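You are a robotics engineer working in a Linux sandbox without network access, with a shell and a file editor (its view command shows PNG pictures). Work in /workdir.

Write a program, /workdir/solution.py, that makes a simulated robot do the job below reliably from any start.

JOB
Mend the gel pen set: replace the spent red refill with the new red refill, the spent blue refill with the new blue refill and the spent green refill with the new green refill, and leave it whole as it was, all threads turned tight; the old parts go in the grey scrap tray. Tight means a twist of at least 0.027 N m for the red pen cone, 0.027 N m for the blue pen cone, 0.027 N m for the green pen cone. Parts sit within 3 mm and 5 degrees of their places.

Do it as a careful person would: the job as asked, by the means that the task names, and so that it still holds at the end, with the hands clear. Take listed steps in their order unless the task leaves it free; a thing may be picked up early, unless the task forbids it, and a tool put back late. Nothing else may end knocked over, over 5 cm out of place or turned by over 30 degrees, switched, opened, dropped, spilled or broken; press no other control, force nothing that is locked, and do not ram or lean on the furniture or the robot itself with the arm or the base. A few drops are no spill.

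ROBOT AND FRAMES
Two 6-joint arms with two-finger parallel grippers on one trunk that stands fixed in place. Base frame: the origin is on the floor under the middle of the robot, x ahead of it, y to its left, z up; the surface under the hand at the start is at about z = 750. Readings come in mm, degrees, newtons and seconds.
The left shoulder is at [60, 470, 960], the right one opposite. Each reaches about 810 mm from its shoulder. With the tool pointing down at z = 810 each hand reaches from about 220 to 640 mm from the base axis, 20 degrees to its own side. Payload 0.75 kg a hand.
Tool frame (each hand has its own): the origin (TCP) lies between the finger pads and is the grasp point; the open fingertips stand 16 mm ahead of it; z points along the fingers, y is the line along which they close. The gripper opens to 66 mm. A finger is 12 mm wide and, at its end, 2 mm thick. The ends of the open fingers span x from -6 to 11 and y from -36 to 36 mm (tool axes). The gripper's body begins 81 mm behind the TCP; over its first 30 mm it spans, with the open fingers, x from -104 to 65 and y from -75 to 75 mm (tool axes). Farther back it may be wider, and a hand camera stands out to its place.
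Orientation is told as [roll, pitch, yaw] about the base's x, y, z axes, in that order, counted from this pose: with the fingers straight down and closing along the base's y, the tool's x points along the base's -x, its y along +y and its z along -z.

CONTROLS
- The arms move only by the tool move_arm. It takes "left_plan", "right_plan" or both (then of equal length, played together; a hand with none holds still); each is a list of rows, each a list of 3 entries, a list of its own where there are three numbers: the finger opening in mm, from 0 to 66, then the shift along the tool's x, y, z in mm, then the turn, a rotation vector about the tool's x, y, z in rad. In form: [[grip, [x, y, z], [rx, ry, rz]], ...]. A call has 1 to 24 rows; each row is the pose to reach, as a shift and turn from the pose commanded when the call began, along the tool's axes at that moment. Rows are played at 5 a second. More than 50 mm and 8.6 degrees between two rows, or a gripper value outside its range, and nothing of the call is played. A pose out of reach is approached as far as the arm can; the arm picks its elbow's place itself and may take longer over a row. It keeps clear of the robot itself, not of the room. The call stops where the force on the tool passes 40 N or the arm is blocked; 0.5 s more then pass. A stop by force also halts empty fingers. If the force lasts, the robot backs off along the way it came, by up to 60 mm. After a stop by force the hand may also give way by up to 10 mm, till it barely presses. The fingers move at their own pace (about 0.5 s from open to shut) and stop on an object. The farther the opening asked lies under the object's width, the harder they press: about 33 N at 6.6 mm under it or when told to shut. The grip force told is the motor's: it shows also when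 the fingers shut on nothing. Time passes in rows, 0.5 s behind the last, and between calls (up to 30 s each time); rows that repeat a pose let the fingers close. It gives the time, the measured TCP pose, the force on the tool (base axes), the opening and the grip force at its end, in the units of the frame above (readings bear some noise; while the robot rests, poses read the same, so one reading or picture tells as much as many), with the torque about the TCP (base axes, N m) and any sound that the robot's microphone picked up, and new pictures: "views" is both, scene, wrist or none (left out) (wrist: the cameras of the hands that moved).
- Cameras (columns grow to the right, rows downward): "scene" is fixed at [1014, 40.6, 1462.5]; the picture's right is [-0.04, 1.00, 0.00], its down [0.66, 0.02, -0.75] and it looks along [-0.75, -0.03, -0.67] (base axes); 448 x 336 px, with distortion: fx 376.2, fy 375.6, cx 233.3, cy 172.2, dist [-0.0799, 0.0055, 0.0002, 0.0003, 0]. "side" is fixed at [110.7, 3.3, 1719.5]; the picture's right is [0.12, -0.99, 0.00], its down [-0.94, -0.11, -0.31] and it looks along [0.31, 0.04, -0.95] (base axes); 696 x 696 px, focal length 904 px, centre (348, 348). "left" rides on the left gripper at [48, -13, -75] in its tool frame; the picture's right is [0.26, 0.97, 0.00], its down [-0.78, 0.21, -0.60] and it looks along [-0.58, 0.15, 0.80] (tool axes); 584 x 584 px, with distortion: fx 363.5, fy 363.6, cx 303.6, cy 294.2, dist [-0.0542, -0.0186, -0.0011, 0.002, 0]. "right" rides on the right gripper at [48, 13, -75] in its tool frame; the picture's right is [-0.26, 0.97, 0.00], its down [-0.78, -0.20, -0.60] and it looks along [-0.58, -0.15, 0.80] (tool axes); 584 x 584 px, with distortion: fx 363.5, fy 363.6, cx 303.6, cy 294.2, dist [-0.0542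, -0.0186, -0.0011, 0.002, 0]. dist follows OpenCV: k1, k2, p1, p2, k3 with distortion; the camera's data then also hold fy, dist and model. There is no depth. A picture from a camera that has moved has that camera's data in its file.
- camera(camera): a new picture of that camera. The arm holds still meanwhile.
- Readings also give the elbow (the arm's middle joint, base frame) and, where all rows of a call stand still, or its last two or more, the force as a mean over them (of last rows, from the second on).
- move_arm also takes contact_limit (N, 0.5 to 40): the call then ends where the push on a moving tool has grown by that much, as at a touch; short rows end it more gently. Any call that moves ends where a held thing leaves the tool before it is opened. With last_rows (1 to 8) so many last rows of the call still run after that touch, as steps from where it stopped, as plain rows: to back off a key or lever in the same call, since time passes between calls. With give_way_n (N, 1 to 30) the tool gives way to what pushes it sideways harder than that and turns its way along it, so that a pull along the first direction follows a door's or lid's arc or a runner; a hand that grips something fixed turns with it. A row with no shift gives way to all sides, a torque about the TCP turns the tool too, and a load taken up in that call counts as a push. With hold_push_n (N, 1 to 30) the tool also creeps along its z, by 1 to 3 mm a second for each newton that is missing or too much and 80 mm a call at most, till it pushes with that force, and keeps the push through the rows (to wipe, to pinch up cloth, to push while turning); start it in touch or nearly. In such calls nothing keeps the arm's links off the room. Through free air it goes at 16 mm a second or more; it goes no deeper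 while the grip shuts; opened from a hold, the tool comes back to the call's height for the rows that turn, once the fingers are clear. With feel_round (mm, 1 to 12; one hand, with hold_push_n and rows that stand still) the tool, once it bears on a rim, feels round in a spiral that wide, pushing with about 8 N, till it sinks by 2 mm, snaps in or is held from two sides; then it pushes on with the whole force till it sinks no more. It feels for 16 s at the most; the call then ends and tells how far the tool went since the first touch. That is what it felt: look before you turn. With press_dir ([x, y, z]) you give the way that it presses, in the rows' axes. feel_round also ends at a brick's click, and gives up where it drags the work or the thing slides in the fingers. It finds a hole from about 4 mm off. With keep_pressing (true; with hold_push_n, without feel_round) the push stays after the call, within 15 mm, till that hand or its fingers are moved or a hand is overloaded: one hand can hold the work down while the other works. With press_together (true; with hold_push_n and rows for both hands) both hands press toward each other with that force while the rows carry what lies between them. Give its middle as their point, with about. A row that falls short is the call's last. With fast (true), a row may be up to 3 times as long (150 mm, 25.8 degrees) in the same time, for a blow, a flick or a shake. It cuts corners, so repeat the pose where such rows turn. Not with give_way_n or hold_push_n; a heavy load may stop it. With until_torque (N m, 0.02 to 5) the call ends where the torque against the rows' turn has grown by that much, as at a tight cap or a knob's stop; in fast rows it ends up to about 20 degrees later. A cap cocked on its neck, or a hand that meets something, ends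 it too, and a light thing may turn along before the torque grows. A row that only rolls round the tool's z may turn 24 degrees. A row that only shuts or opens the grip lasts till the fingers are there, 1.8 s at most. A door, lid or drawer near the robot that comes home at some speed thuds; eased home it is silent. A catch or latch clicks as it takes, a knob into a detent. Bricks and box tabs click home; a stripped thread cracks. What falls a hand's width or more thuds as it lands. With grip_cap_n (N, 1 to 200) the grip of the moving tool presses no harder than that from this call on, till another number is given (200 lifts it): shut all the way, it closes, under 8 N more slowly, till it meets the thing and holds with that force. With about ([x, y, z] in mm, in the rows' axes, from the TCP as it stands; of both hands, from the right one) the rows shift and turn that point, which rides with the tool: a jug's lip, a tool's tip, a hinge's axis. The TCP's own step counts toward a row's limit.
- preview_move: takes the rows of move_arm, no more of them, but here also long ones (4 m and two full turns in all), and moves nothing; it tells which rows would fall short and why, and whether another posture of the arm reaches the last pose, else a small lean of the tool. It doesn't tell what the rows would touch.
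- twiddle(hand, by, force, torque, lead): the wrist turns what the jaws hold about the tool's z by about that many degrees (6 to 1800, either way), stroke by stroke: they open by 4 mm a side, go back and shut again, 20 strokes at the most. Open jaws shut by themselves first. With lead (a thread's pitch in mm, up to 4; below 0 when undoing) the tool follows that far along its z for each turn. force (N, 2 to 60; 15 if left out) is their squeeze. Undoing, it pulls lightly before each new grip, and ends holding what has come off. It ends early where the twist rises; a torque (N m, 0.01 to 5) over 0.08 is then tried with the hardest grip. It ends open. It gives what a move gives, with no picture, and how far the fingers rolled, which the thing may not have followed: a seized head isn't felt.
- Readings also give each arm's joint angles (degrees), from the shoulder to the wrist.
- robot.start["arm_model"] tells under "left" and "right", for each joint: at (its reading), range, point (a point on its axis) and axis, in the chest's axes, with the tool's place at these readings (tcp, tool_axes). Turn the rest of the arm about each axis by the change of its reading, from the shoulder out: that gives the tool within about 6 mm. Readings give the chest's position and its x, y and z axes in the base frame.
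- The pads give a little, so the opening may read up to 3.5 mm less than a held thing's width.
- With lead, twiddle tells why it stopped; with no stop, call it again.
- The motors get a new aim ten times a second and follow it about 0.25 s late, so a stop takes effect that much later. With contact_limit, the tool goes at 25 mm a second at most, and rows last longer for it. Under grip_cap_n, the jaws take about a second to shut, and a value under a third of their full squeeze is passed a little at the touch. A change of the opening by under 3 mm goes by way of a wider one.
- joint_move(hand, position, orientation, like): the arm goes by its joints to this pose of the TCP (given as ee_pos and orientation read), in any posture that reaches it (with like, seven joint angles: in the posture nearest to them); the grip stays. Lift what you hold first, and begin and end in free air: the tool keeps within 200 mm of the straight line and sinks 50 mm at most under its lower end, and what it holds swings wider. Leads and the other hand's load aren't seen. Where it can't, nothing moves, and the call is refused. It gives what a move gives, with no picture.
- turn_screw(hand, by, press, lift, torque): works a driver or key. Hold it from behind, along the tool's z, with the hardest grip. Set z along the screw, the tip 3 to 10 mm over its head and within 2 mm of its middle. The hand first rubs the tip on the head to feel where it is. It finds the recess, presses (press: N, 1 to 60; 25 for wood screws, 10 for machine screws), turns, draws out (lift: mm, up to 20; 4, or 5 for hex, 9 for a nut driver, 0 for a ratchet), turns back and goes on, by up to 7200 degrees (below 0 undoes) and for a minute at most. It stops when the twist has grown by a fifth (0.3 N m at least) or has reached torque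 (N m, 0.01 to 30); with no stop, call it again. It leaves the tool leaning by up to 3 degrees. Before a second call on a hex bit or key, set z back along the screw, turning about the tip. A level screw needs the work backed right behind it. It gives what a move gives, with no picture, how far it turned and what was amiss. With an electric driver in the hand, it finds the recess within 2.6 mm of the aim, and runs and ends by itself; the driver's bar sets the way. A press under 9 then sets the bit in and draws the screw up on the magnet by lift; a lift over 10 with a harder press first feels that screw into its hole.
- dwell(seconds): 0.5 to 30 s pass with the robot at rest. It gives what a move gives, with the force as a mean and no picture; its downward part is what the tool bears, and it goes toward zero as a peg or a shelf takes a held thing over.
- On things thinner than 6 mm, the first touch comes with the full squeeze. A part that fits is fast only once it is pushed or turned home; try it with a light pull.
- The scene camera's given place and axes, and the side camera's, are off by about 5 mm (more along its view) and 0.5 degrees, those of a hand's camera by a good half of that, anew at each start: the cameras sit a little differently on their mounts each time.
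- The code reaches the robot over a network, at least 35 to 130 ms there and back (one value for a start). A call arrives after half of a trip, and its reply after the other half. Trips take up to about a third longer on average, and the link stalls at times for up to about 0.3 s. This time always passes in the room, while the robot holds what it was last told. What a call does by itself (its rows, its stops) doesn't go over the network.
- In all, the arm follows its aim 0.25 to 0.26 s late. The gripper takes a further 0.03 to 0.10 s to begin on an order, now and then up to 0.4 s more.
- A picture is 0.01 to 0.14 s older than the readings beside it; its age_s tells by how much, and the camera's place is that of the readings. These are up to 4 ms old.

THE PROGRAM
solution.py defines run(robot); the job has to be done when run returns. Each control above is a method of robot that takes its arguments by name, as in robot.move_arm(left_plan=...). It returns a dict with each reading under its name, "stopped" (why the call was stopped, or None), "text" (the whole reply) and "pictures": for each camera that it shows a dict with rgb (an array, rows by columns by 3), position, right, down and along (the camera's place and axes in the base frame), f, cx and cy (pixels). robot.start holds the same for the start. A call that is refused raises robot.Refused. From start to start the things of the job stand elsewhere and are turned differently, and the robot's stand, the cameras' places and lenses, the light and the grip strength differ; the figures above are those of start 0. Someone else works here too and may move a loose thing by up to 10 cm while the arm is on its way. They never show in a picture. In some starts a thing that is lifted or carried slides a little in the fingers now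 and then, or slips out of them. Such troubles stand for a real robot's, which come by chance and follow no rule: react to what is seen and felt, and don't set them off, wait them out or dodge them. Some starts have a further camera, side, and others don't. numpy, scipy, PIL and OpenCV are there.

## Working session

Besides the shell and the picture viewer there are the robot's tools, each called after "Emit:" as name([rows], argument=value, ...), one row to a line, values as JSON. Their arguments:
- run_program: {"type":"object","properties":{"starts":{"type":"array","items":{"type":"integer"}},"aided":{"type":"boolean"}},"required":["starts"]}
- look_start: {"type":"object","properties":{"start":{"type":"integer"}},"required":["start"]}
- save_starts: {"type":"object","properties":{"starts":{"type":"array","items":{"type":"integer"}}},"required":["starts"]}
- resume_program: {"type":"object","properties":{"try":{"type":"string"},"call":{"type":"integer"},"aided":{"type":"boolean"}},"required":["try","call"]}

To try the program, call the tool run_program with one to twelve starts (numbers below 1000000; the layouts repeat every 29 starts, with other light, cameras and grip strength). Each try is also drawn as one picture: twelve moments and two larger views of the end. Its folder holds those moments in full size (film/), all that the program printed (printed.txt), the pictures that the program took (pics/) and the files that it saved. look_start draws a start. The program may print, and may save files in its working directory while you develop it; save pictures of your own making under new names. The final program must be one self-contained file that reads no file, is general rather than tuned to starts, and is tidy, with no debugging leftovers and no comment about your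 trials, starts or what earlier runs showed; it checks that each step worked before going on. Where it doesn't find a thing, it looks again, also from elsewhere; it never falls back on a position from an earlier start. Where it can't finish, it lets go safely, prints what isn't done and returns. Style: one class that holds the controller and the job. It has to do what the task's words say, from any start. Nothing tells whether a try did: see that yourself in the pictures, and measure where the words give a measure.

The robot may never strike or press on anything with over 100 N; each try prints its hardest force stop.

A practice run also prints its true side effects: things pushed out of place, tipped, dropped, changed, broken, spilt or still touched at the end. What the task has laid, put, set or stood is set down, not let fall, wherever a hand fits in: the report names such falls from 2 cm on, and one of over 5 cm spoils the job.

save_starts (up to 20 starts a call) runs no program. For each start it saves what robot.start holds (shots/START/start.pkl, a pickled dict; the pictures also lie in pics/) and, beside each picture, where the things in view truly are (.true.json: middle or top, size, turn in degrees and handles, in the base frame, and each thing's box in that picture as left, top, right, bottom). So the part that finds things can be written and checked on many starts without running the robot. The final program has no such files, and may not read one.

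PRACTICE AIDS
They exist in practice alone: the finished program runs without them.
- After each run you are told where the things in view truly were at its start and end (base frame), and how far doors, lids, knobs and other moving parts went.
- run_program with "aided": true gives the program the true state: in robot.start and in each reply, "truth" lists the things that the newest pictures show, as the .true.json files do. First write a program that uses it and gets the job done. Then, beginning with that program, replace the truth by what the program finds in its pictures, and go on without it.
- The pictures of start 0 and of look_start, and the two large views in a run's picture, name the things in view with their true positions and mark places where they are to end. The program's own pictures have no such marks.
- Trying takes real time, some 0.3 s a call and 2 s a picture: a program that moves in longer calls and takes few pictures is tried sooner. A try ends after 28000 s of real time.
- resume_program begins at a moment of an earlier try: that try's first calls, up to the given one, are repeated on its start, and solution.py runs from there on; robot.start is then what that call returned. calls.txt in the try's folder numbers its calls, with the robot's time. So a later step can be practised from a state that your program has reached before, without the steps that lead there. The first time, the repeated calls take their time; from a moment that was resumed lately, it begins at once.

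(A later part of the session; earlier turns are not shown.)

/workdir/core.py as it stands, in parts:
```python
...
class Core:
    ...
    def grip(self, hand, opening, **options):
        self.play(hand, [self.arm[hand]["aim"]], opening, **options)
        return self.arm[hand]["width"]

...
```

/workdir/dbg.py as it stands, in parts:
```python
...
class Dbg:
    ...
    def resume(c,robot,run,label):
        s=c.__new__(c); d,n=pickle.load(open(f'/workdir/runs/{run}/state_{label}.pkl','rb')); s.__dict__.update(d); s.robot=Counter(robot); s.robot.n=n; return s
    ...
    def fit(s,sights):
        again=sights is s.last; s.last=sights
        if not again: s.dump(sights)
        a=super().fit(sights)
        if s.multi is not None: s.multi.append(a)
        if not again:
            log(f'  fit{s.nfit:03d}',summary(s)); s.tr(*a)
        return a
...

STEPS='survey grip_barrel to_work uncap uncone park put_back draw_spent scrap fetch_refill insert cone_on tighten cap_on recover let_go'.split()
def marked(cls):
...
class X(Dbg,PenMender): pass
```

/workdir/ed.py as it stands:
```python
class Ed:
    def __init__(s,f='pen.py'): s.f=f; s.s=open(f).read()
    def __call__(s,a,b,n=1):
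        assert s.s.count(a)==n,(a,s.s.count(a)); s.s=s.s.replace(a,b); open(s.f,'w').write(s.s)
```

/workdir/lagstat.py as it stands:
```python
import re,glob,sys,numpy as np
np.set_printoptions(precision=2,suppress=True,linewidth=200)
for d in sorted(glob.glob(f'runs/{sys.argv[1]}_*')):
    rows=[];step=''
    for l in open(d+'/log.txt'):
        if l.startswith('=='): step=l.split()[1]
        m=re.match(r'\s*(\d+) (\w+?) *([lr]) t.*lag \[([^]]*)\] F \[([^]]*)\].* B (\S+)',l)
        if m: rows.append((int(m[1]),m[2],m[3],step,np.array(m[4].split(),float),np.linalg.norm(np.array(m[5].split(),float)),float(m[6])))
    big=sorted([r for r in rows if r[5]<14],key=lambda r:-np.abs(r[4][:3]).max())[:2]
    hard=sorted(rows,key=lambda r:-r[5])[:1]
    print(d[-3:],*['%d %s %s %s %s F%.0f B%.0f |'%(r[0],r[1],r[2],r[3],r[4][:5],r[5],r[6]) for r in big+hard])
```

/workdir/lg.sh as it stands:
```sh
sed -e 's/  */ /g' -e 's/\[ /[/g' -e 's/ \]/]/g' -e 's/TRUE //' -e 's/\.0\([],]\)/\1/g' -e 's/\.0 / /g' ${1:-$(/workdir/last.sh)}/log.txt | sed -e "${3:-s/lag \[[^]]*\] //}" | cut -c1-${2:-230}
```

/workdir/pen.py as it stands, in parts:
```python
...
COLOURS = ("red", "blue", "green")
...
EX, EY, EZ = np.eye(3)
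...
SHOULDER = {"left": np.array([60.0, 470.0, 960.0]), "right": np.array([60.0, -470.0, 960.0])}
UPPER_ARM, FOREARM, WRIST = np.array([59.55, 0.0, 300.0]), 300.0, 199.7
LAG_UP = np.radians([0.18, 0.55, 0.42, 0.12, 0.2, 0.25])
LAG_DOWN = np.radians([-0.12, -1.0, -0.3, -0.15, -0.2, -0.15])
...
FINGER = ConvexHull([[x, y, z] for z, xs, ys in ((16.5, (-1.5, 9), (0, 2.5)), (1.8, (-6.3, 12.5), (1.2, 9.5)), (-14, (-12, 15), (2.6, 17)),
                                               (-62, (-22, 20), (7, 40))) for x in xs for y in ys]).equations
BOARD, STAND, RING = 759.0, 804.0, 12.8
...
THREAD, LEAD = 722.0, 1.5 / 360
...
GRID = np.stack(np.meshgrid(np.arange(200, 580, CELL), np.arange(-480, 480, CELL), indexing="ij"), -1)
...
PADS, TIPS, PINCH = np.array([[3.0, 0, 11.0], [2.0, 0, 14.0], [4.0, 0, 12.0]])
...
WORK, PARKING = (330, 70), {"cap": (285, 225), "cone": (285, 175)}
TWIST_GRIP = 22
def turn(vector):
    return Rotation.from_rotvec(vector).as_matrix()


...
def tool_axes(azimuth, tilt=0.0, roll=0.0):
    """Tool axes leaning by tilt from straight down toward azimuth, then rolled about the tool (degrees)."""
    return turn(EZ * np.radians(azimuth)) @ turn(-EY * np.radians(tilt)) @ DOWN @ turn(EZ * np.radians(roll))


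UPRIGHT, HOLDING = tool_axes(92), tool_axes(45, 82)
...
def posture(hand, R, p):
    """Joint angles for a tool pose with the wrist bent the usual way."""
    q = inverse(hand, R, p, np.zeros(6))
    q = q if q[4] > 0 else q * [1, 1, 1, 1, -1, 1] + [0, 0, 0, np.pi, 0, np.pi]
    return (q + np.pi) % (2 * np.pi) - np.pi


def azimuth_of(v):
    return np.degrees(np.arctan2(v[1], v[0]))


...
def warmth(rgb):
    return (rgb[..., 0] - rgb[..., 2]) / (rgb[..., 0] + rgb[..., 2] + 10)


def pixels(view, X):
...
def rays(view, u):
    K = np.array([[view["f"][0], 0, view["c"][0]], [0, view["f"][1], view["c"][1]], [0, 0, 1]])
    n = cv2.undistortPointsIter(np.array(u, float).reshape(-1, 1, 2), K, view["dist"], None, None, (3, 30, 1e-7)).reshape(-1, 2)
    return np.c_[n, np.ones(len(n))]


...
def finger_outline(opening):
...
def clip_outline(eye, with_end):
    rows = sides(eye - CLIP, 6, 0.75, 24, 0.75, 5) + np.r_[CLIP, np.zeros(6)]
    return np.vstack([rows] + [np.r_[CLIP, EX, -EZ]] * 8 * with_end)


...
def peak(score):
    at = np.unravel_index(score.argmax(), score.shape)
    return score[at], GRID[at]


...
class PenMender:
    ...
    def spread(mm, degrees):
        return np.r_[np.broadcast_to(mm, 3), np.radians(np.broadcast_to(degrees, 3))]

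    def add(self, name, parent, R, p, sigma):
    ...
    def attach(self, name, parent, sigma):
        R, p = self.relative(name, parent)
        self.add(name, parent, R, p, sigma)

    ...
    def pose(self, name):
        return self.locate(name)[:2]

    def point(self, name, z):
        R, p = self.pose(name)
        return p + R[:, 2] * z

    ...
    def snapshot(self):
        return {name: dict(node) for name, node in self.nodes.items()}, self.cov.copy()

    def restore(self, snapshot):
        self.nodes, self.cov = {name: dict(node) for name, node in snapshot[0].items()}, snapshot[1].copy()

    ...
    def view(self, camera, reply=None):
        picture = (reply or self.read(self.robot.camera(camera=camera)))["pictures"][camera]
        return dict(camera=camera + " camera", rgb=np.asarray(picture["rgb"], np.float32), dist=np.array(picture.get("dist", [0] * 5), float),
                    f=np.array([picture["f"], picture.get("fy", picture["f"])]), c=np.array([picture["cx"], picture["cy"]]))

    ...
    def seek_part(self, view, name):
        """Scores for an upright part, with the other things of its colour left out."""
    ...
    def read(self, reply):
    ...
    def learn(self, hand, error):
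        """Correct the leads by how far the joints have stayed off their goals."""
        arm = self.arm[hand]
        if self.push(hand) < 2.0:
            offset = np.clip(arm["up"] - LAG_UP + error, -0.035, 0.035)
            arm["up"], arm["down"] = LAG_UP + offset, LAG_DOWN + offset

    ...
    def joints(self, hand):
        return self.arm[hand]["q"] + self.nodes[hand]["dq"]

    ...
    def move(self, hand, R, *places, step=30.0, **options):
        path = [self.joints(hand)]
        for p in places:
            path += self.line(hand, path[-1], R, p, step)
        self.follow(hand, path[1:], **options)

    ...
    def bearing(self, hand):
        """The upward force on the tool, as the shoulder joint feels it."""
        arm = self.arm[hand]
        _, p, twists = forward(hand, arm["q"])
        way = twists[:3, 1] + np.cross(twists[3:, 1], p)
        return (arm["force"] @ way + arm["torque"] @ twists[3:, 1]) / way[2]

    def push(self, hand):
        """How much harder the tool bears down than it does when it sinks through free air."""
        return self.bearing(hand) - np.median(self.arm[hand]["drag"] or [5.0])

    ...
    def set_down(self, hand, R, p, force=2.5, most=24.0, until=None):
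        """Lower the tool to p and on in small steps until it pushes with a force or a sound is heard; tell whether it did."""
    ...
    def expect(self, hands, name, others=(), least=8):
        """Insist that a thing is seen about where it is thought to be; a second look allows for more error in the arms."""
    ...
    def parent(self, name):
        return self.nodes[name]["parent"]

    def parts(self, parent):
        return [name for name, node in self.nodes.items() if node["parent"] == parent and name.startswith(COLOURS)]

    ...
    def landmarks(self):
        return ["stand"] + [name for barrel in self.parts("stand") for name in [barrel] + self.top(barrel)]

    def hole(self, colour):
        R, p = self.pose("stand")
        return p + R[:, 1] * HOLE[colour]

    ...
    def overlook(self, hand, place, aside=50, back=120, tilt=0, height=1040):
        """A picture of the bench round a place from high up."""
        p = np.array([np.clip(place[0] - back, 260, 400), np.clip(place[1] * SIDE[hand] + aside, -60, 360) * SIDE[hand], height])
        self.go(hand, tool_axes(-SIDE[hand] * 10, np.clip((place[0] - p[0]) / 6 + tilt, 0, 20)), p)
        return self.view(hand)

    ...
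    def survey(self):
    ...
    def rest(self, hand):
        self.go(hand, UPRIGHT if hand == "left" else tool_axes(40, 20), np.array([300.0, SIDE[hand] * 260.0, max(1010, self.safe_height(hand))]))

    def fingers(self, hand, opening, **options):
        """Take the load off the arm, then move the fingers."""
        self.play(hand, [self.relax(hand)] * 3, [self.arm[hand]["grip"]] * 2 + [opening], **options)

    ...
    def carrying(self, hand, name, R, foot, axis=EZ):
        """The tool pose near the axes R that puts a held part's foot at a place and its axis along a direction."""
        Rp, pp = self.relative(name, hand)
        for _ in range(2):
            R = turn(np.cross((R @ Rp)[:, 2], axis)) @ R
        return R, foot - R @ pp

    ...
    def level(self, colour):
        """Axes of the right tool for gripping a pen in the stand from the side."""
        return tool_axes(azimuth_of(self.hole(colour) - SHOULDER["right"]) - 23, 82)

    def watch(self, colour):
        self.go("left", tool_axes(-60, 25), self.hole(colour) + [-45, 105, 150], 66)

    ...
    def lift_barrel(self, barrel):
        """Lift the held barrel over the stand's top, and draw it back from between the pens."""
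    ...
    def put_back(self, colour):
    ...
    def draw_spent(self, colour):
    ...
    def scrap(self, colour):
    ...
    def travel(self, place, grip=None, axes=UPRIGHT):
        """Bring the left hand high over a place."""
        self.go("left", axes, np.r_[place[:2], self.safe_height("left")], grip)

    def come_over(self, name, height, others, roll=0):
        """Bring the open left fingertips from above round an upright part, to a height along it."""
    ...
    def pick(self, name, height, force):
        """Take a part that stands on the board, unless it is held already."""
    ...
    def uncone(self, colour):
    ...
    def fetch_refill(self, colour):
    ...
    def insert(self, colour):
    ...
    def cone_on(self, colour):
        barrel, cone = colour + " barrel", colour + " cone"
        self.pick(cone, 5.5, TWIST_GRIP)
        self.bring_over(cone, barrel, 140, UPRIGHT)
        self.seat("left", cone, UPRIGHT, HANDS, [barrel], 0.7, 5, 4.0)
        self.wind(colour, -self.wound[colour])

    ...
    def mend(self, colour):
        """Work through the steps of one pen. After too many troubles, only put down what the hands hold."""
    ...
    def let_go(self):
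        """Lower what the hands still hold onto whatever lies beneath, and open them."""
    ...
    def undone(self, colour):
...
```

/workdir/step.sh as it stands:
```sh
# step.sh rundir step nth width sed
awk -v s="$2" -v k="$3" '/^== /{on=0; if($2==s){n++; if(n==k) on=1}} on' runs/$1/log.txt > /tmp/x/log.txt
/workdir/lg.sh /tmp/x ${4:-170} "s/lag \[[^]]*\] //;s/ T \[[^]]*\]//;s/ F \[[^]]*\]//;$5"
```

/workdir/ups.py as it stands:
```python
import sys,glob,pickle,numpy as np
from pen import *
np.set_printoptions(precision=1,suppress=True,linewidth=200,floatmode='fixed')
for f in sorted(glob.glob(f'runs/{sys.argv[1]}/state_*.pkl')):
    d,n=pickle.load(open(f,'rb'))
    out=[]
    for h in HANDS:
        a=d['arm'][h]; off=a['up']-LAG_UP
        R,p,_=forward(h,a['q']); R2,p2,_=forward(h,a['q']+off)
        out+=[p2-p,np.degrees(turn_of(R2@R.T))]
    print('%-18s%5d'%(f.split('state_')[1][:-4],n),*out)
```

View /workdir/start0/pics/000_side.png

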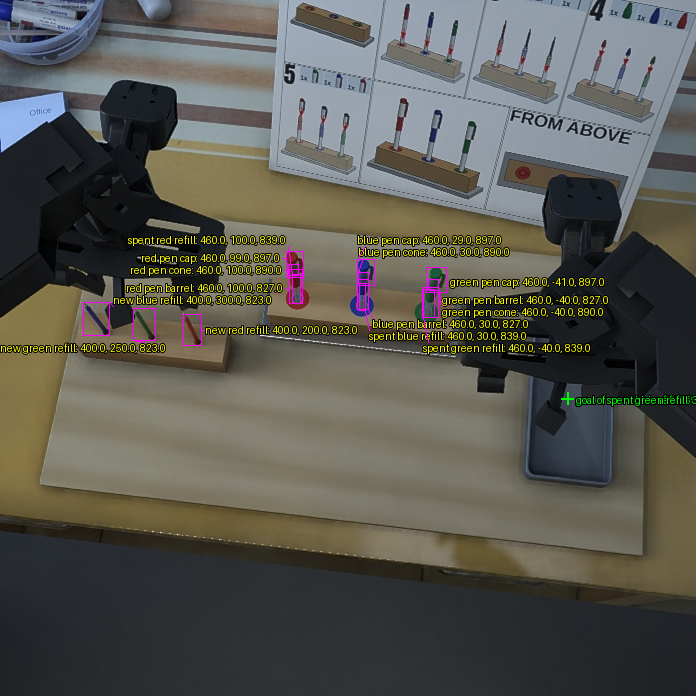

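```bash
cd /workdir && cat > /tmp/x/e1.py <<'E'
from ed import Ed
rep=Ed()
# command bookkeeping
rep('''            arm["aim"], arm["grip"] = arm["q"].copy() if stopped else aim, opening
            if stopped:
''','''            arm["aim"], arm["grip"] = aim, opening
            if stopped:
                for either in self.arm.values():
                    either["aim"] = either["q"].copy()
''')
rep('''        """Command joint angles, a row each, with one opening for all rows or one for each; tell whether a torque ended it."""
''','''        """Command joint angles, a row each, with one opening for all rows or one for each; tell whether a torque ended it.

        A stop sets the commands of both arms back to where the arms are."""
''')
rep('''        """Lead the joints along a path of true angles, commanding ahead of each by its friction."""
''','''        """Lead the joints along a path of true angles, commanding ahead of each by its friction.

        Where its reach or the robot's body holds the arm back, the command stays behind with it."""
''')
rep('''        if learn:
            if way[1] > 0:
                arm["drag"] = arm["drag"][-8:] + [self.bearing(hand)]
            self.learn(hand, 0.85 * (last - arm["q"]) * np.abs(way))
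''','''        if not learn:
            return
        if way[1] > 0:
            arm["drag"] = arm["drag"][-8:] + [self.bearing(hand)]
        aim = arm["q"] + np.select([way > 0, way < 0], [LAG_UP, LAG_DOWN], (LAG_UP + LAG_DOWN) / 2)
        if np.abs(arm["aim"] - aim).max() > MOST_OFFSET and self.push(hand) < 2.0:
            arm.update(aim=aim, up=LAG_UP, down=LAG_DOWN)
        else:
            self.learn(hand, 0.85 * (last - arm["q"]) * np.abs(way))
''')
rep("arm[\"up\"] - LAG_UP + error, -0.035, 0.035)","arm[\"up\"] - LAG_UP + error, -MOST_OFFSET, MOST_OFFSET)")
rep("DRIFT = np.radians(","MOST_OFFSET = np.radians(2.0)\nDRIFT = np.radians(")
rep("up=LAG_UP.copy(), down=LAG_DOWN.copy()","up=LAG_UP, down=LAG_DOWN")
rep("WORK, PARKING = (330, 70)","WORK, PARKING = (348, 70)")
# calibration
rep('''            if sum(self.fit([(view, self.landmarks())]).values()) > 60:
                if self.arm[hand]["width"] > 60:
                    self.fit([(view, [hand])])
                return
''','''            if sum(self.fit([(view, self.landmarks())]).values()) > 60:
                return
''')
rep('''    def find_stand(self, hand, near, moved):
''','''    def calibrate(self, hand, views):
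        """Find how a hand's camera sits on its mount, from pictures of the open fingers before different backgrounds."""
        before, camera, tries = self.snapshot(), hand + " camera", []
        for shift in np.vstack([0 * EZ, 5 * np.eye(3), -5 * np.eye(3)]):
            self.restore(before)
            self.nodes[camera]["p"] = self.nodes[camera]["p"] + shift
            tries.append((self.fit([(view, [hand]) for view in views])[hand] - 3 * shift.any(), self.snapshot()))
        self.restore(max(tries, key=lambda tried: tried[0])[1])

    def find_stand(self, hand, near, moved):
''')
rep('''        self.find_stand("left", self.point("stand", 0) + 60 * EY, not known)
''','''        near = self.point("stand", 0) + 60 * EY
        self.calibrate("left", [views["left"], self.overlook("left", near)])
        self.find_stand("left", near, not known)
''')
rep('''        self.rest("left")
        self.find_stand("right", self.point("stand", 0), False)
''','''        R, p = self.pose("stand")
        self.add("block", None, R, np.mean([self.point(c + " refill", 0) for c in COLOURS], 0), self.spread(0, 0))
        self.board = (np.abs((GRID - p[:2]) @ R[:2, :2] - BOARD_MIDDLE) < BOARD_HALF - 20).all(2) & (GRID[..., 0] > 260)
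        self.rest("left")
        self.calibrate("right", [views["right"], self.overlook("right", p)])
        self.find_stand("right", p, False)
''')
rep("self.work, self.grey = None, None","self.board, self.work, self.grey = None, None, None")
rep("self.wound, self.fast, self.lost, self.spots = dict.fromkeys(COLOURS, THREAD), set(), set(), {}","self.wound, self.spots = dict.fromkeys(COLOURS, THREAD), {}\n        self.fast, self.lost, self.astray = set(), set(), set()")
rep('''HOLE = {"red"''','''BOARD_MIDDLE, BOARD_HALF = np.array([[-60.0, 0.0], [165.0, 320.0]])
BULK = {"stand": (32, 115, 45), "block": (22, 75, 41), "tray": (90, 45, 22), "barrel": (6, 9, 157), "refill": (3, 3, 128), "cap": (6, 6, 37), "cone": (6, 6, 20)}
HOLE = {"red"''')
rep('''    def clear_spot(self, wish, room):
        """The place on the board nearest to a wish that has room round it."""
        free = GRID[..., 0] > 260
        for name in ["stand", "tray"] + self.parts(None):
            R, p = self.pose(name)
            half = {"stand": (32, 115), "tray": (90, 45)}.get(name, (22, 22) if name.endswith("refill") else (6, 6))
            free &= np.linalg.norm((np.abs((GRID - p[:2]) @ R[:2, :2]) - half).clip(0), axis=2) > room
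        return np.r_[peak(np.where(free, -np.linalg.norm(GRID - wish, axis=2), -np.inf))[1], BOARD]
''','''    def obstacles(self, but=None):
        """Axes, place, and half length, half width and height over the board, of all that stands on the bench."""
        names = ["stand", "block", "tray"] + self.parts("stand") + self.parts(None)
        return [(*self.pose(name), BULK[name.split()[-1]]) for name in names if name != but and name.split()[-1] in BULK]

    def clear_spot(self, wish, room):
        """The place on the board nearest to a wish that has room round it."""
        free = self.board.copy()
        for R, p, bulk in self.obstacles():
            free &= np.linalg.norm((np.abs((GRID - p[:2]) @ R[:2, :2]) - bulk[:2]).clip(0), axis=2) > room
        return np.r_[peak(np.where(free, -np.linalg.norm(GRID - wish, axis=2), -np.inf))[1], BOARD]

    def roomy_axes(self, name):
        """Axes of the left tool that take a part from the board well clear of the other things, and of a cap's clip."""
        cube, best = np.mgrid[-1:1:9j, -1:1:25j, 0:1:6j].reshape(3, -1).T, (-np.inf, UPRIGHT)
        points = np.vstack([cube * bulk @ R.T + np.r_[p[:2], BOARD] for R, p, bulk in self.obstacles(name)])
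        for azimuth, tilt in np.mgrid[-88:120:10, -24:25:12].reshape(2, -1).T:
            R = tool_axes(azimuth, tilt)
            p = self.point(name, GRIP[name.split()[1]][0]) - R @ TIPS
            cramped = np.abs(posture("left", R, p)).max() > np.radians(166) or np.hypot(*(p - WRIST * R[:, 2])[:2]) < 215
            if cramped or name.endswith("cap") and abs(R[:, 1] @ self.pose(name)[0][:, 0]) < 0.8:
                continue
            x, y, z = ((points - p) @ R).T
            room = min((np.c_[x, np.abs(y) - 11, z, np.ones(len(x))] @ hull.T).max(1).min() for hull in (FINGER, BODY))
            best = max(best, (min(room, 20) - 0.2 * abs(tilt) - 0.01 * abs(azimuth - 92), R), key=lambda option: option[0])
        return best[1]
''')
rep('''
BOARD, STAND, RING''','''BODY = ConvexHull([[x, y, z] for z, xs, reach in ((-55, (25, 70), 22), (-81, (-104, 70), 64), (-250, (-104, 70), 64))
                   for x in xs for y in (-11, reach)]).equations

BOARD, STAND, RING''')
rep('TWIST_GRIP = 22\n','TWIST_GRIP = 22\nGRIP = {"cap": (22, 200), "cone": (5.5, TWIST_GRIP)}\n')
rep('''    def level(self, colour):
        """Axes of the right tool for gripping a pen in the stand from the side."""
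        return tool_axes(azimuth_of(self.hole(colour) - SHOULDER["right"]) - 23, 82)

''','''    def level(self, colour):
        """Axes of the right tool for gripping a pen in the stand from the side."""
        return sideways(self.hole(colour))

''')
rep('''def tint(rgb, colour):''','''def sideways(place):
    """Axes of the right tool for holding an upright thing at a place."""
    return tool_axes(azimuth_of(place - SHOULDER["right"]) - 23, 82)


def tint(rgb, colour):''')
rep('''    def come_over(self, name, height, others, roll=0):
        """Bring the open left fingertips from above round an upright part, to a height along it."""
        self.travel(self.point(name, 0), 22)
        self.move("left", UPRIGHT, self.point(name, height + 50) - UPRIGHT @ TIPS)
''','''    def come_over(self, name, height, others, roll=0, axes=UPRIGHT):
        """Bring the open left fingertips from above round an upright part, to a height along it."""
        self.travel(self.point(name, 0), 22, axes)
        self.move("left", axes, self.point(name, height + 50) - axes @ TIPS)
''')
rep("R = UPRIGHT @ turn(np.radians(roll) * EZ)","R = axes @ turn(np.radians(roll) * EZ)")
rep('''    def pick(self, name, height, force):
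        """Take a part that stands on the board, unless it is held already."""
        if self.parent(name) is None:
            self.come_over(name, height, [])
''','''    def pick(self, name, axes=UPRIGHT):
        """Take a cap or cone that stands on the board, unless it is held already."""
        if self.parent(name) is None:
            height, force = GRIP[name.split()[1]]
            self.come_over(name, height, [], axes=axes)
''')
rep("self.pick(cone, 5.5, TWIST_GRIP)","self.pick(cone)")
rep("self.pick(cap, 22, 200)","self.pick(cap)")
rep('''    def bring_over(self, name''','''    def fetch_stray(self, colour):
        """Make room with the right hand, and take up a cap or cone that somebody has moved."""
        for barrel in self.parts("right"):
            self.lift_barrel(barrel)
            aside = self.work + [0, -200, 65]
            self.move("right", *self.carrying("right", barrel, sideways(aside), aside))
        name = min(self.astray)
        self.pick(name, self.roomy_axes(name))

    def bring_over(self, name''')
rep('''        self.move("left", R, p + 40 * EZ)
        self.expect(["left"], name)
''','''        self.astray.discard(name)
        self.move("left", R, p + 40 * EZ)
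        self.expect(["left"], name)
''')
rep('''                    self.lost.discard(name)
''','''                    self.lost.discard(name)
                    if name.split()[1] in GRIP and np.linalg.norm(self.point(name, 0) - near) > 15:
                        self.astray.add(name)
''')
rep('''        if left - {needs}:
            return self.park
''','''        if left - {needs} or self.astray & set(self.parts("left")):
            return self.park
        if step and self.astray and not left:
            return self.fetch_stray
''')
rep('''        troubles = 0
        while step''','''        troubles, self.astray = 0, set()
        while step''')
rep('''            scores, before = self.seek_part(view, name), self.snapshot()
''','''            scores, before = self.seek_part(view, name), self.snapshot()
            axes = turn(EZ * np.radians(azimuth_of(self.pose(name)[0][:, 0]))) if name in self.nodes else np.eye(3)
''')
rep("self.add(name, None, np.eye(3), np.r_[place, BOARD], self.spread([2.5","self.add(name, None, axes, np.r_[place, BOARD], self.spread([2.5")
E
PYTHONPATH=. python /tmp/x/e1.py && sed -i "s/STEPS='survey/STEPS='fetch_stray survey/" dbg.py && python -c "import pen" && grep -n "MARK\|PRINT" runs/037_start178/log.txt | head -30
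```

```text
20:MARK 01_survey call 11
34:MARK 02_grip_barrel call 20
48:MARK 03_to_work call 30
67:MARK 04_uncap call 41
82:MARK 05_park call 51
95:MARK 06_to_work call 61
137:MARK 07_uncone call 86
152:MARK 08_park call 96
192:MARK 09_put_back call 124
209:MARK 10_draw_spent call 136
226:MARK 11_scrap call 149
242:MARK 12_grip_barrel call 160
258:MARK 13_to_work call 173
276:MARK 14_fetch_refill call 184
325:MARK 15_insert call 217
336:MARK 16_cone_on call 224
337:PRINT Trouble with the red pen: the red cone is not where it was.
352:MARK 17_recover call 234
363:MARK 18_to_work call 242
374:MARK 19_cone_on call 248
375:PRINT Trouble with the red pen: the red cone is not where it was.
388:MARK 20_recover call 257
401:MARK 21_to_work call 267
412:MARK 22_cone_on call 273
413:PRINT Trouble with the red pen: the red cone is not where it was.
426:MARK 23_recover call 282
477:MARK 24_to_work call 328
478:PRINT Trouble with the red pen: the red barrel does not reach the board.
490:MARK 25_recover call 336
541:MARK 26_to_work call 382
```

```bash
cd /workdir && python - <<'E'
from ed import Ed
rep=Ed()
rep('''take up a cap or cone that somebody has moved."""
''','''take up a cap or cone that somebody has moved."""
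        self.rest("left")
''')
E
cat > patchstate.py <<'E'
from dbg import *
def patch(s):
    s.astray=set(); R,p=s.pose('stand')
    s.add('block',None,R,np.mean([s.spots.get(c+' refill',s.point(c+' refill',0)) for c in COLOURS],0),s.spread(0,0))
    s.board=(np.abs((GRID-p[:2])@R[:2,:2]-BOARD_MIDDLE)<BOARD_HALF-20).all(2)&(GRID[...,0]>260)
    s.work=s.clear_spot(WORK,35)
    return s
E
python - <<'E'
from patchstate import *
import time
class R0: start=None; Refused=Exception
s=patch(X.resume(R0,'037_start178','17_recover'))
print(s.work,[(n,s.point(n,0).round()) for n in s.parts(None)+['stand','block','tray']])
b=s.point('block',0)
for name in ('red cone','red cap'):
  for xy in [s.point(name,0)[:2],(300,200),(330,b[1]),(345,b[1]),(355,b[1]+25),(365,b[1]),(400,b[1]-95),(400,s.point('stand',0)[1]),(240,150)]:
    old=s.nodes[name]['p']; s.nodes[name]['p']=np.r_[xy,BOARD]; t=time.time(); R=s.roomy_axes(name); s.nodes[name]['p']=old
    az=azimuth_of(np.cross(R[:,1],EZ)); print(name,np.round(xy),'az %.0f'%az,'tilt %.0f'%np.degrees(np.arcsin(R[:2,2]@[np.cos(np.radians(az)),np.sin(np.radians(az))])),'%.2fs'%(time.time()-t))
for n in (0,1,2):
    pass
E
```

```text
[348.  70. 759.] [('red cap', array([286., 225., 759.])), ('red cone', array([258., 101., 759.])), ('blue refill', array([399., 350., 759.])), ('green refill', array([400., 301., 759.])), ('stand', array([461.,  81., 804.])), ('block', array([399., 301., 759.])), ('tray', array([ 392., -158.,  763.]))]
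red cone [258. 101.] az 92 tilt 0 0.28s
red cone [300 200] az 112 tilt 12 0.30s
red cone [330. 301.] az 2 tilt 24 0.31s
red cone [345. 301.] az 2 tilt 24 0.32s
red cone [355. 326.] az 2 tilt 24 0.29s
red cone [365. 301.] az 2 tilt 24 0.28s
red cone [400. 206.] az 62 tilt 24 0.29s
red cone [400.  81.] az -8 tilt 24 0.30s
red cone [240 150] az 92 tilt 0 0.27s
red cap [286. 225.] az 92 tilt 0 0.17s
red cap [300 200] az 92 tilt 0 0.18s
red cap [330. 301.] az -48 tilt 24 0.19s
red cap [345. 301.] az 62 tilt 24 0.17s
red cap [355. 326.] az -48 tilt 24 0.17s
red cap [365. 301.] az 62 tilt 24 0.16s
red cap [400. 206.] az 72 tilt 12 0.16s
red cap [400.  81.] az 112 tilt -24 0.16s
red cap [240 150] az 92 tilt 0 0.15s
```

```bash
cd /workdir && cat > solution.py <<'E'
import sys; sys.path.insert(0,'/workdir')
from patchstate import *
class Y(X):
    done=False
    def cap_on(s,colour):
        cap=colour+' cap'
        if not s.done:
            s.done=True; old=dict(s.nodes[cap]); spot=np.array([340.,275,BOARD])
            s.nodes[cap]['p']=spot; A=s.roomy_axes(cap); s.nodes[cap]['p']=old['p']
            log('INJECT',A)
            s.pick(cap,A); s.travel(spot,axes=A)
            s.move('left',*s.carrying('left',cap,A,spot+18*EZ)); R,p=s.carrying('left',cap,A,spot)
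            s.set_down('left',R,p); s.fingers('left',22); s.move('left',R,p+40*EZ)
            s.nodes[cap].update(old); s.add(cap,None,old['R'],old['p'],s.spread([1,1,.3],[0,0,10])); log('INJECTED')
        super().cap_on(colour)
def run(robot):
    s=patch(Y.resume(robot,'037_start178','16_cone_on'))
    s.shaken=True
    s.mend('red')
    s.let_go()
    print(s.undone('red'))
E
```

```text
(no output)
```

Emit:
resume_program(try="037_start178", call=224, aided=true)

```text
start 178: the program ran to its end; ended at 558 s after 259 calls; force stops 0; side effects: none; picture: runs/039_start178/film.png
truly, at the start (base frame, mm): red pen barrel middle [460.0, 150.0, 827.0], turned -90.0 degrees; new red refill middle [400.0, 250.0, 823.0], turned -90.0 degrees; blue pen barrel middle [460.0, 80.0, 827.0], turned -90.0 degrees; new blue refill middle [400.0, 350.0, 823.0], turned -90.0 degrees; green pen barrel middle [460.0, 10.0, 827.0], turned -90.0 degrees; new green refill middle [400.0, 300.0, 823.0], turned -90.0 degrees; red pen cone middle [460.0, 150.0, 890.0], turned -90.0 degrees; red pen cap middle [460.0, 149.0, 897.0], turned -90.0 degrees; blue pen cone middle [460.0, 80.0, 890.0], turned -90.0 degrees; blue pen cap middle [460.0, 78.0, 897.0], turned -90.0 degrees; green pen cone middle [460.0, 10.0, 890.0], turned -90.0 degrees; green pen cap middle [460.0, 9.0, 897.0], turned -90.0 degrees; spent red refill middle [460.0, 150.0, 839.0], turned -90.0 degrees; spent blue refill middle [460.0, 80.0, 839.0], turned -90.0 degrees; spent green refill middle [460.0, 10.0, 839.0], turned -90.0 degrees; grey scrap tray top [390.0, -155.0, 763.0], turned -90.0 degrees
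truly, at the end (base frame, mm): red pen barrel middle [460.0, 150.0, 827.0], turned -74.0 degrees; new red refill middle [460.0, 151.0, 839.0], turned -122.0 degrees; blue pen barrel middle [460.0, 80.0, 827.0], turned -90.0 degrees; new blue refill middle [400.0, 350.0, 823.0], turned -90.0 degrees; green pen barrel middle [460.0, 10.0, 827.0], turned -90.0 degrees; new green refill middle [400.0, 300.0, 823.0], turned -90.0 degrees; red pen cone middle [460.0, 150.0, 890.0], turned 85.0 degrees; red pen cap middle [460.0, 149.0, 897.0], turned -90.0 degrees; blue pen cone middle [460.0, 80.0, 890.0], turned -90.0 degrees; blue pen cap middle [460.0, 79.0, 897.0], turned -90.0 degrees; green pen cone middle [460.0, 10.0, 890.0], turned -90.0 degrees; green pen cap middle [460.0, 9.0, 897.0], turned -90.0 degrees; spent red refill middle [392.0, -146.0, 766.0], turned -89.0 degrees; spent blue refill middle [460.0, 80.0, 839.0], turned -90.0 degrees; spent green refill middle [460.0, 10.0, 839.0], turned -90.0 degrees; grey scrap tray top [390.0, -155.0, 763.0], turned -90.0 degrees
The red cone is tight: the wrist felt 0.104 N m after 788 degrees.
Trouble with the red pen: the red cap is not where it was.
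[]
```

```bash
cd /workdir; grep "^==\|PRINT\|INJECT" runs/039_start178/log.txt | tr '\n' ' '; echo; python ups.py 039_start178; python lagstat.py 039; ./step.sh 039_start178 fetch_stray 2 150 | head -50
```

```text
== recover red == fetch_stray red == park red == to_work red == cone_on red == tighten red PRINT The red cone is tight: the wrist felt 0.104 N m after 788 degrees. == to_work red INJECT [[-0.43 -0.88  0.19] INJECTED == cap_on red PRINT Trouble with the red pen: the red cap is not where it was. == recover red == fetch_stray red == park red == to_work red == cap_on red == put_back red == let_go 
17_recover          234 [ 0.9 -0.7 -0.1] [-0.2  0.0  0.2] [-1.1  0.8  2.2] [ 0.0 -0.0  0.0]
18_fetch_stray      246 [ 0.6 -1.3  1.8] [-0.2 -0.1  0.2] [-0.3 -1.6 -2.7] [-0.5  0.1 -0.2]
19_park             255 [-1.3 -0.4 -0.6] [-0.2  0.1  0.2] [-0.3 -1.6 -2.7] [-0.5  0.1 -0.2]
20_to_work          266 [ 0.8 -0.8  1.7] [-0.5 -0.2  0.1] [ 0.9 -0.6 -0.1] [ 0.3 -0.3 -0.1]
21_cone_on          292 [ 0.7 -0.5  2.1] [-0.3 -0.2 -0.0] [ 0.9 -0.6 -0.1] [ 0.3 -0.3 -0.1]
22_tighten          317 [-0.4 -1.0  3.9] [-0.6 -0.2 -0.1] [ 0.9 -0.6 -0.1] [ 0.3 -0.3 -0.1]
23_to_work          327 [-0.2 -1.0  2.6] [-0.2 -0.2 -0.5] [1.7 0.2 1.9] [ 0.4 -0.0 -0.2]
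24_cap_on           349 [ 1.3 -0.7 -1.5] [ 0.4 -0.1 -0.8] [1.7 0.2 1.9] [ 0.4 -0.0 -0.2]
25_recover          357 [ 3.0 -0.5 -2.3] [ 0.8  0.3 -0.5] [1.7 0.2 1.9] [ 0.4 -0.0 -0.2]
26_fetch_stray      369 [ 1.6  0.8 -2.1] [ 0.6  0.1 -0.3] [ 0.5 -1.1 -3.8] [-0.6  0.1  0.0]
27_park             379 [ 1.4  0.7 -0.8] [ 0.3  0.1 -0.7] [ 0.5 -1.1 -3.8] [-0.6  0.1  0.0]
28_to_work          390 [1.0 0.4 0.3] [ 0.0 -0.2 -0.2] [0.2 1.0 0.1] [ 0.2 -0.2 -0.1]
29_cap_on           432 [-0.0 -2.0 -0.6] [ 0.0  0.0 -0.6] [0.2 1.0 0.1] [ 0.2 -0.2 -0.1]
30_put_back         476 [ 3.3 -0.9  0.6] [ 0.3 -0.4 -0.5] [ 0.1 -0.2  2.4] [ 0.2 -0.3 -0.0]
31_let_go           483 [ 1.8 -1.4 -0.7] [ 0.6  0.1 -0.6] [ 1.1  1.8 -0.6] [-0.9  0.2 -0.1]
178 305 steer l tighten [-0.  -1.6 -0.  -0.4 -0.3] F6 B-5 | 298 move l tighten [ 0.  -1.5  0.   0.  -0.2] F4 B-4 | 471 move r put_back [ 0.2  0.7  0.  -0.8  0.5] F17 B6 |
== fetch_stray red
358 swing l t 422.8 p [300.4 260.8 1006.8] B -1.2 w 22.2 0 
359 move r t 424.6 p [343.3 66.5 907.4] B -7.1 w 9.6 27.8 
360 move r t 426.6 p [341.7 -133.5 917.] B -6.2 w 9.6 28.1 
361 swing l t 429.2 p [342.3 274.6 949.7] B 2.9 w 22.2 0.1 
362 move l t 430.6 p [338.4 271.7 846.9] B 2.1 w 22.2 0.1 
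 fit086 L:rcap 38/42
 red cap [339, 273, 777] y -98 t 0 est mid [340.5 275.2 777.5] tilt [0.1 -0.1] yaw -97
364 move l t 432.5 p [337.8 272.2 794.9] B 3 w 22.2 0 
 fit087 L:rcap 33/42
 red cap [339, 273, 777] y -98 t 0 est mid [341.1 275.9 777.5] tilt [0.1 -0.2] yaw -97
366 steer l t 433.4 p [338.9 272. 795.4] B -0.6 w 22.2 0.1 
 miss [0.4 0.4 -0.9] steps 1
367 fingersl t 434.8 p [339.1 272. 795.5] B -0.9 w 11.4 28.4 
368 move l t 435.9 p [340.3 271.2 817.1] B -3.8 w 11.4 27.5 
 fit088 L:rcap 27/42
 red cap [340, 272, 800] y -99 t 1 est mid [342.3 274.7 799.7] tilt [-1.2 -0.5] yaw -100
 held red cap [27, 3, 29, 27, 8, 16, 28, 28, 18] slide 0.6 pivot -1.1 
MARK 26_fetch_stray call 369
```

View /workdir/runs/039_start178/film.png

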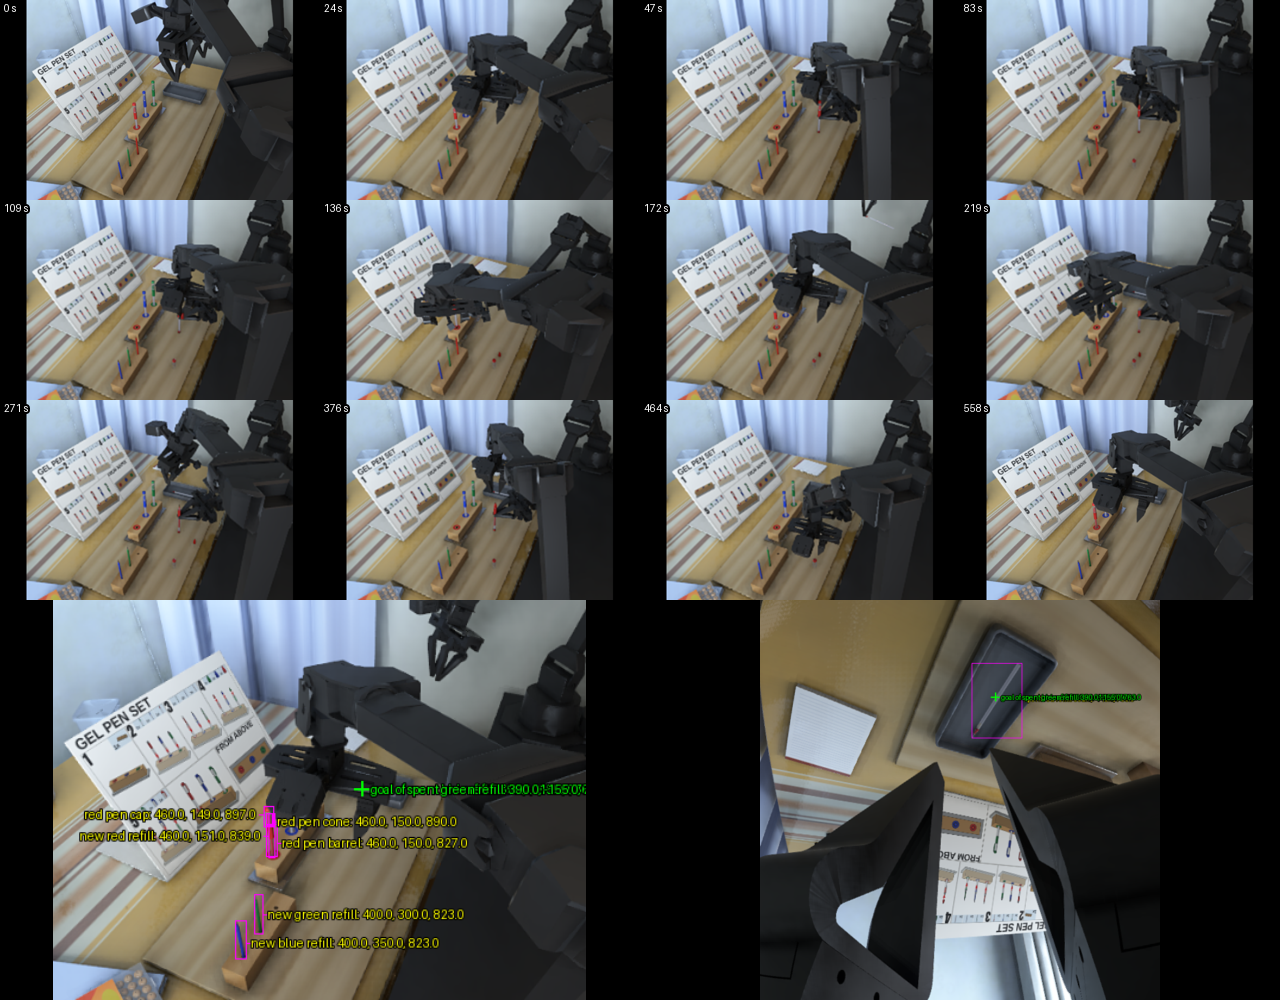

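```bash
cd /workdir && cp pen.py pen_039.py && cat > /tmp/x/e2.py <<'E'
from ed import Ed
rep=Ed()
s=rep.s
head_end=s.index('\n\ndef turn(vector)')
new_head='''"""Mend the gel pen set: a new refill into each pen, the spent ones into the scrap tray.

The arms are soft and their readings are some millimetres off, so the program keeps one joint estimate of the arms' errors,
the cameras' mounts and the places of all parts, and refines it by fitting the parts' outlines to the hand cameras' pictures.
Lengths are in mm; a part's frame has its origin at its foot and z along its axis.
"""
import cv2
import numpy as np
from scipy.spatial import ConvexHull
from scipy.spatial.transform import Rotation

EX, EY, EZ = np.eye(3)
DOWN = np.diag([-1.0, 1.0, -1.0])

# The arms.
HANDS = ("left", "right")
SIDE = {"left": 1, "right": -1}
SHOULDER = {"left": np.array([60.0, 470.0, 960.0]), "right": np.array([60.0, -470.0, 960.0])}
UPPER_ARM, FOREARM, WRIST = np.array([59.55, 0.0, 300.0]), 300.0, 199.7
READING_SIGN = {"left": np.array([-1, 1, 1, -1, 1, -1]), "right": np.ones(6)}
# How far a command has to lead each joint to turn it up or down, and how much of a further offset is made up for.
LAG_UP = np.radians([0.18, 0.55, 0.42, 0.12, 0.2, 0.25])
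LAG_DOWN = np.radians([-0.12, -1.0, -0.3, -0.15, -0.2, -0.15])
MOST_OFFSET = np.radians(2.0)
# How much the error of each joint's reading may change while the joint turns by a radian.
DRIFT = np.radians([0.1, 0.1, 0.12, 0.3, 0.3, 0.3])

# The hands: hulls of one finger and of one half of the body (y counts from the pad), and the points that grip.
FINGER = ConvexHull([[x, y, z] for z, xs, ys in ((16.5, (-1.5, 9), (0, 2.5)), (1.8, (-6.3, 12.5), (1.2, 9.5)),
                                                 (-14, (-12, 15), (2.6, 17)), (-62, (-22, 20), (7, 40)))
                     for x in xs for y in ys]).equations
BODY = ConvexHull([[x, y, z] for z, xs, reach in ((-55, (25, 70), 22), (-81, (-104, 70), 64), (-250, (-104, 70), 64))
                   for x in xs for y in (-11, reach)]).equations
PADS, TIPS, PINCH = np.array([[3.0, 0, 11.0], [2.0, 0, 14.0], [4.0, 0, 12.0]])

# The bench: heights of the board and the stand, the board and the ringed holes in the stand's frame, the tray's floor in its own.
BOARD, STAND = 759.0, 804.0
BOARD_MIDDLE, BOARD_HALF = np.array([[-60.0, 0.0], [165.0, 320.0]])
HOLE, RING = {"red": 70.0, "blue": 0.0, "green": -70.0}, 12.8
FLOOR = np.mgrid[-76:77:2, -32:33:2, :1].reshape(3, -1).T
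# Half length, half width and height over the board of what may be in a hand's way.
BULK = {"stand": (32, 115, 45), "block": (22, 75, 41), "tray": (90, 45, 22),
        "barrel": (6, 9, 157), "refill": (3, 3, 128), "cap": (6, 6, 37), "cone": (6, 6, 20)}

# The pens: least tint of each colour, lengths, finger openings that tell a hold, and heights of the parts on the barrel.
COLOURS = ("red", "blue", "green")
VIVID = {"red": 0.35, "green": 0.21, "blue": 0.3}
LENGTH = {"barrel": 121.0, "cap": 37.0, "cone": 19.4, "refill": 128.0, "spent": 128.0}
WIDTH = {"barrel": (5.5, 11.5), "cap": (10.0, 13.0), "cone": (7.0, 9.9), "refill": (2.0, 5.5), "spent": (0.9, 5.0)}
SEAT = {"cap": 111.0, "cone": 113.0, "refill": 8.0, "spent": 8.0}
CLIP = np.array([0, -8.5, -0.6])
# The cone's thread in degrees and mm a degree; the twist asked for and the wrist's own friction, in N m.
THREAD, LEAD = 722.0, 1.5 / 360
TIGHT, FRICTION = 0.027, 0.018

# The search: a grid over the bench, and for each kind a blur, heights over the board that show its colour and heights that do not.
CELL = 2.0
GRID = np.stack(np.meshgrid(np.arange(200, 580, CELL), np.arange(-480, 480, CELL), indexing="ij"), -1)
PROFILE = {"pen": (4.0, (45, 45, 94, 104, 114, 130, 152), (70, 178)), "refill": (2.0, (46, 58, 70, 82, 94, 108), (25, 135)),
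           "cap": (2.5, (32, 36), (20, 50)), "cone": (2.0, (3, 9, 15), (-12, 30))}

# The handling: safe heights of a tool and of a carried part, places that suit the arms, and height and force of the grips.
TRAVEL, CLEAR = 950.0, 920.0
WORK, PARKING = (348, 70), {"cap": (285, 225), "cone": (285, 175)}
TWIST_GRIP = 22
GRIP = {"cap": (22, 200), "cone": (5.5, TWIST_GRIP)}
'''
rep(s[:head_end],new_head)
rep("        self.seen = [(view, name, m, x[n + 3 * k]) for k, ((view, name), m) in enumerate(zip(pairs, seen))]\n","")
rep("        self.reply = reply\n","")
def doc(sig,text,ind='        '):
    rep(sig+'\n',sig+'\n'+ind+'"""'+text+'"""\n')
F='    '
doc("def warmth(rgb):","High for wood, low for grey.",F)
doc("def pixels(view, X):","Where a camera shows points given in its own frame.",F)
doc("def rays(view, u):","x",F)
doc("def finger_outline(opening):","Outline samples on the edges of both fingers, in the tool's frame.",F)
doc("def clip_outline(eye, with_end):","Outline samples on a cap's clip.",F)
doc("def peak(score):","The highest score on the grid, and its place.",F)
doc("    def add(self, name, parent, R, p, sigma):","Enter a node of the estimate anew, with its pose in its parent's frame and the spread of that pose.")
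doc("    def attach(self, name, parent, sigma):","Give a node another parent, leaving it where it is.")
doc("    def view(self, camera, reply=None):","A camera's picture and lens, from a reply or newly taken.")
doc("    def read(self, reply):","Take in the readings and sounds of a reply.")
doc("    def joints(self, hand):","The true joint angles, as far as they are known.")
doc("    def move(self, hand, R, *places, step=30.0, **options):","Lead the tool, with the axes R, along straight lines through some places.")
doc("    def landmarks(self):","The stand and what is to be seen in it.")
doc("    def find_stand(self, hand, near, moved):","Find the stand with a hand's camera; unless it has moved, what is known of it is kept.")
doc("    def survey(self):","Find the stand, the new refills and the tray, and choose a place to work.")
doc("    def put_back(self, colour):","Set the held barrel into its hole in the stand.")
doc("    def watch(self, colour):","Bring the left camera to where it sees a hole of the stand.")
doc("    def draw_spent(self, colour):","Draw the spent refill out of its barrel, which stands open in the stand.")
doc("    def scrap(self, colour):","Lay the held spent refill down in the tray.")
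doc("    def bring_over(self, name, barrel, height, axes):","Bring the foot of a held cap or cone to a height on a barrel's axis.")
doc("    def fetch_refill(self, colour):","Draw the new refill out of its block.")
doc("    def insert(self, colour):","Lead the held refill down into the barrel and let it go there.")
doc("    def cone_on(self, colour):","Set the cone onto the start of its thread.")
doc("    def cap_on(self, colour):","Press the cap on until it is heard to snap.")
doc("    def uncone(self, colour):","Unscrew the cone in three strokes and lift it off.")
doc("    def undone(self, colour):","What is still missing in a pen's repair.")
E
PYTHONPATH=. python /tmp/x/e2.py; grep -n "rays(" pen.py; python - <<'E'
import ast,re
src=open('/workdir/pen.py').read(); t=ast.parse(src)
names=[n.name for n in ast.walk(t) if isinstance(n,ast.FunctionDef)]+[x.id for n in t.body if isinstance(n,ast.Assign) for x in ast.walk(n.targets[0]) if isinstance(x,ast.Name)]
print([n for n in names if len(re.findall(r'\b'+n+r'\b',src))<2])
print(sorted(len(l) for l in src.split('\n'))[-30:])
E
python -m pyflakes pen.py 2>&1 | head
```

```text
163:def rays(view, u):
['rays', '__init__']
[128, 128, 129, 129, 129, 130, 131, 131, 132, 132, 133, 136, 136, 137, 138, 138, 139, 139, 141, 141, 142, 144, 145, 145, 146, 147, 147, 148, 152, 164]
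python3.13: No module named pyflakes
```

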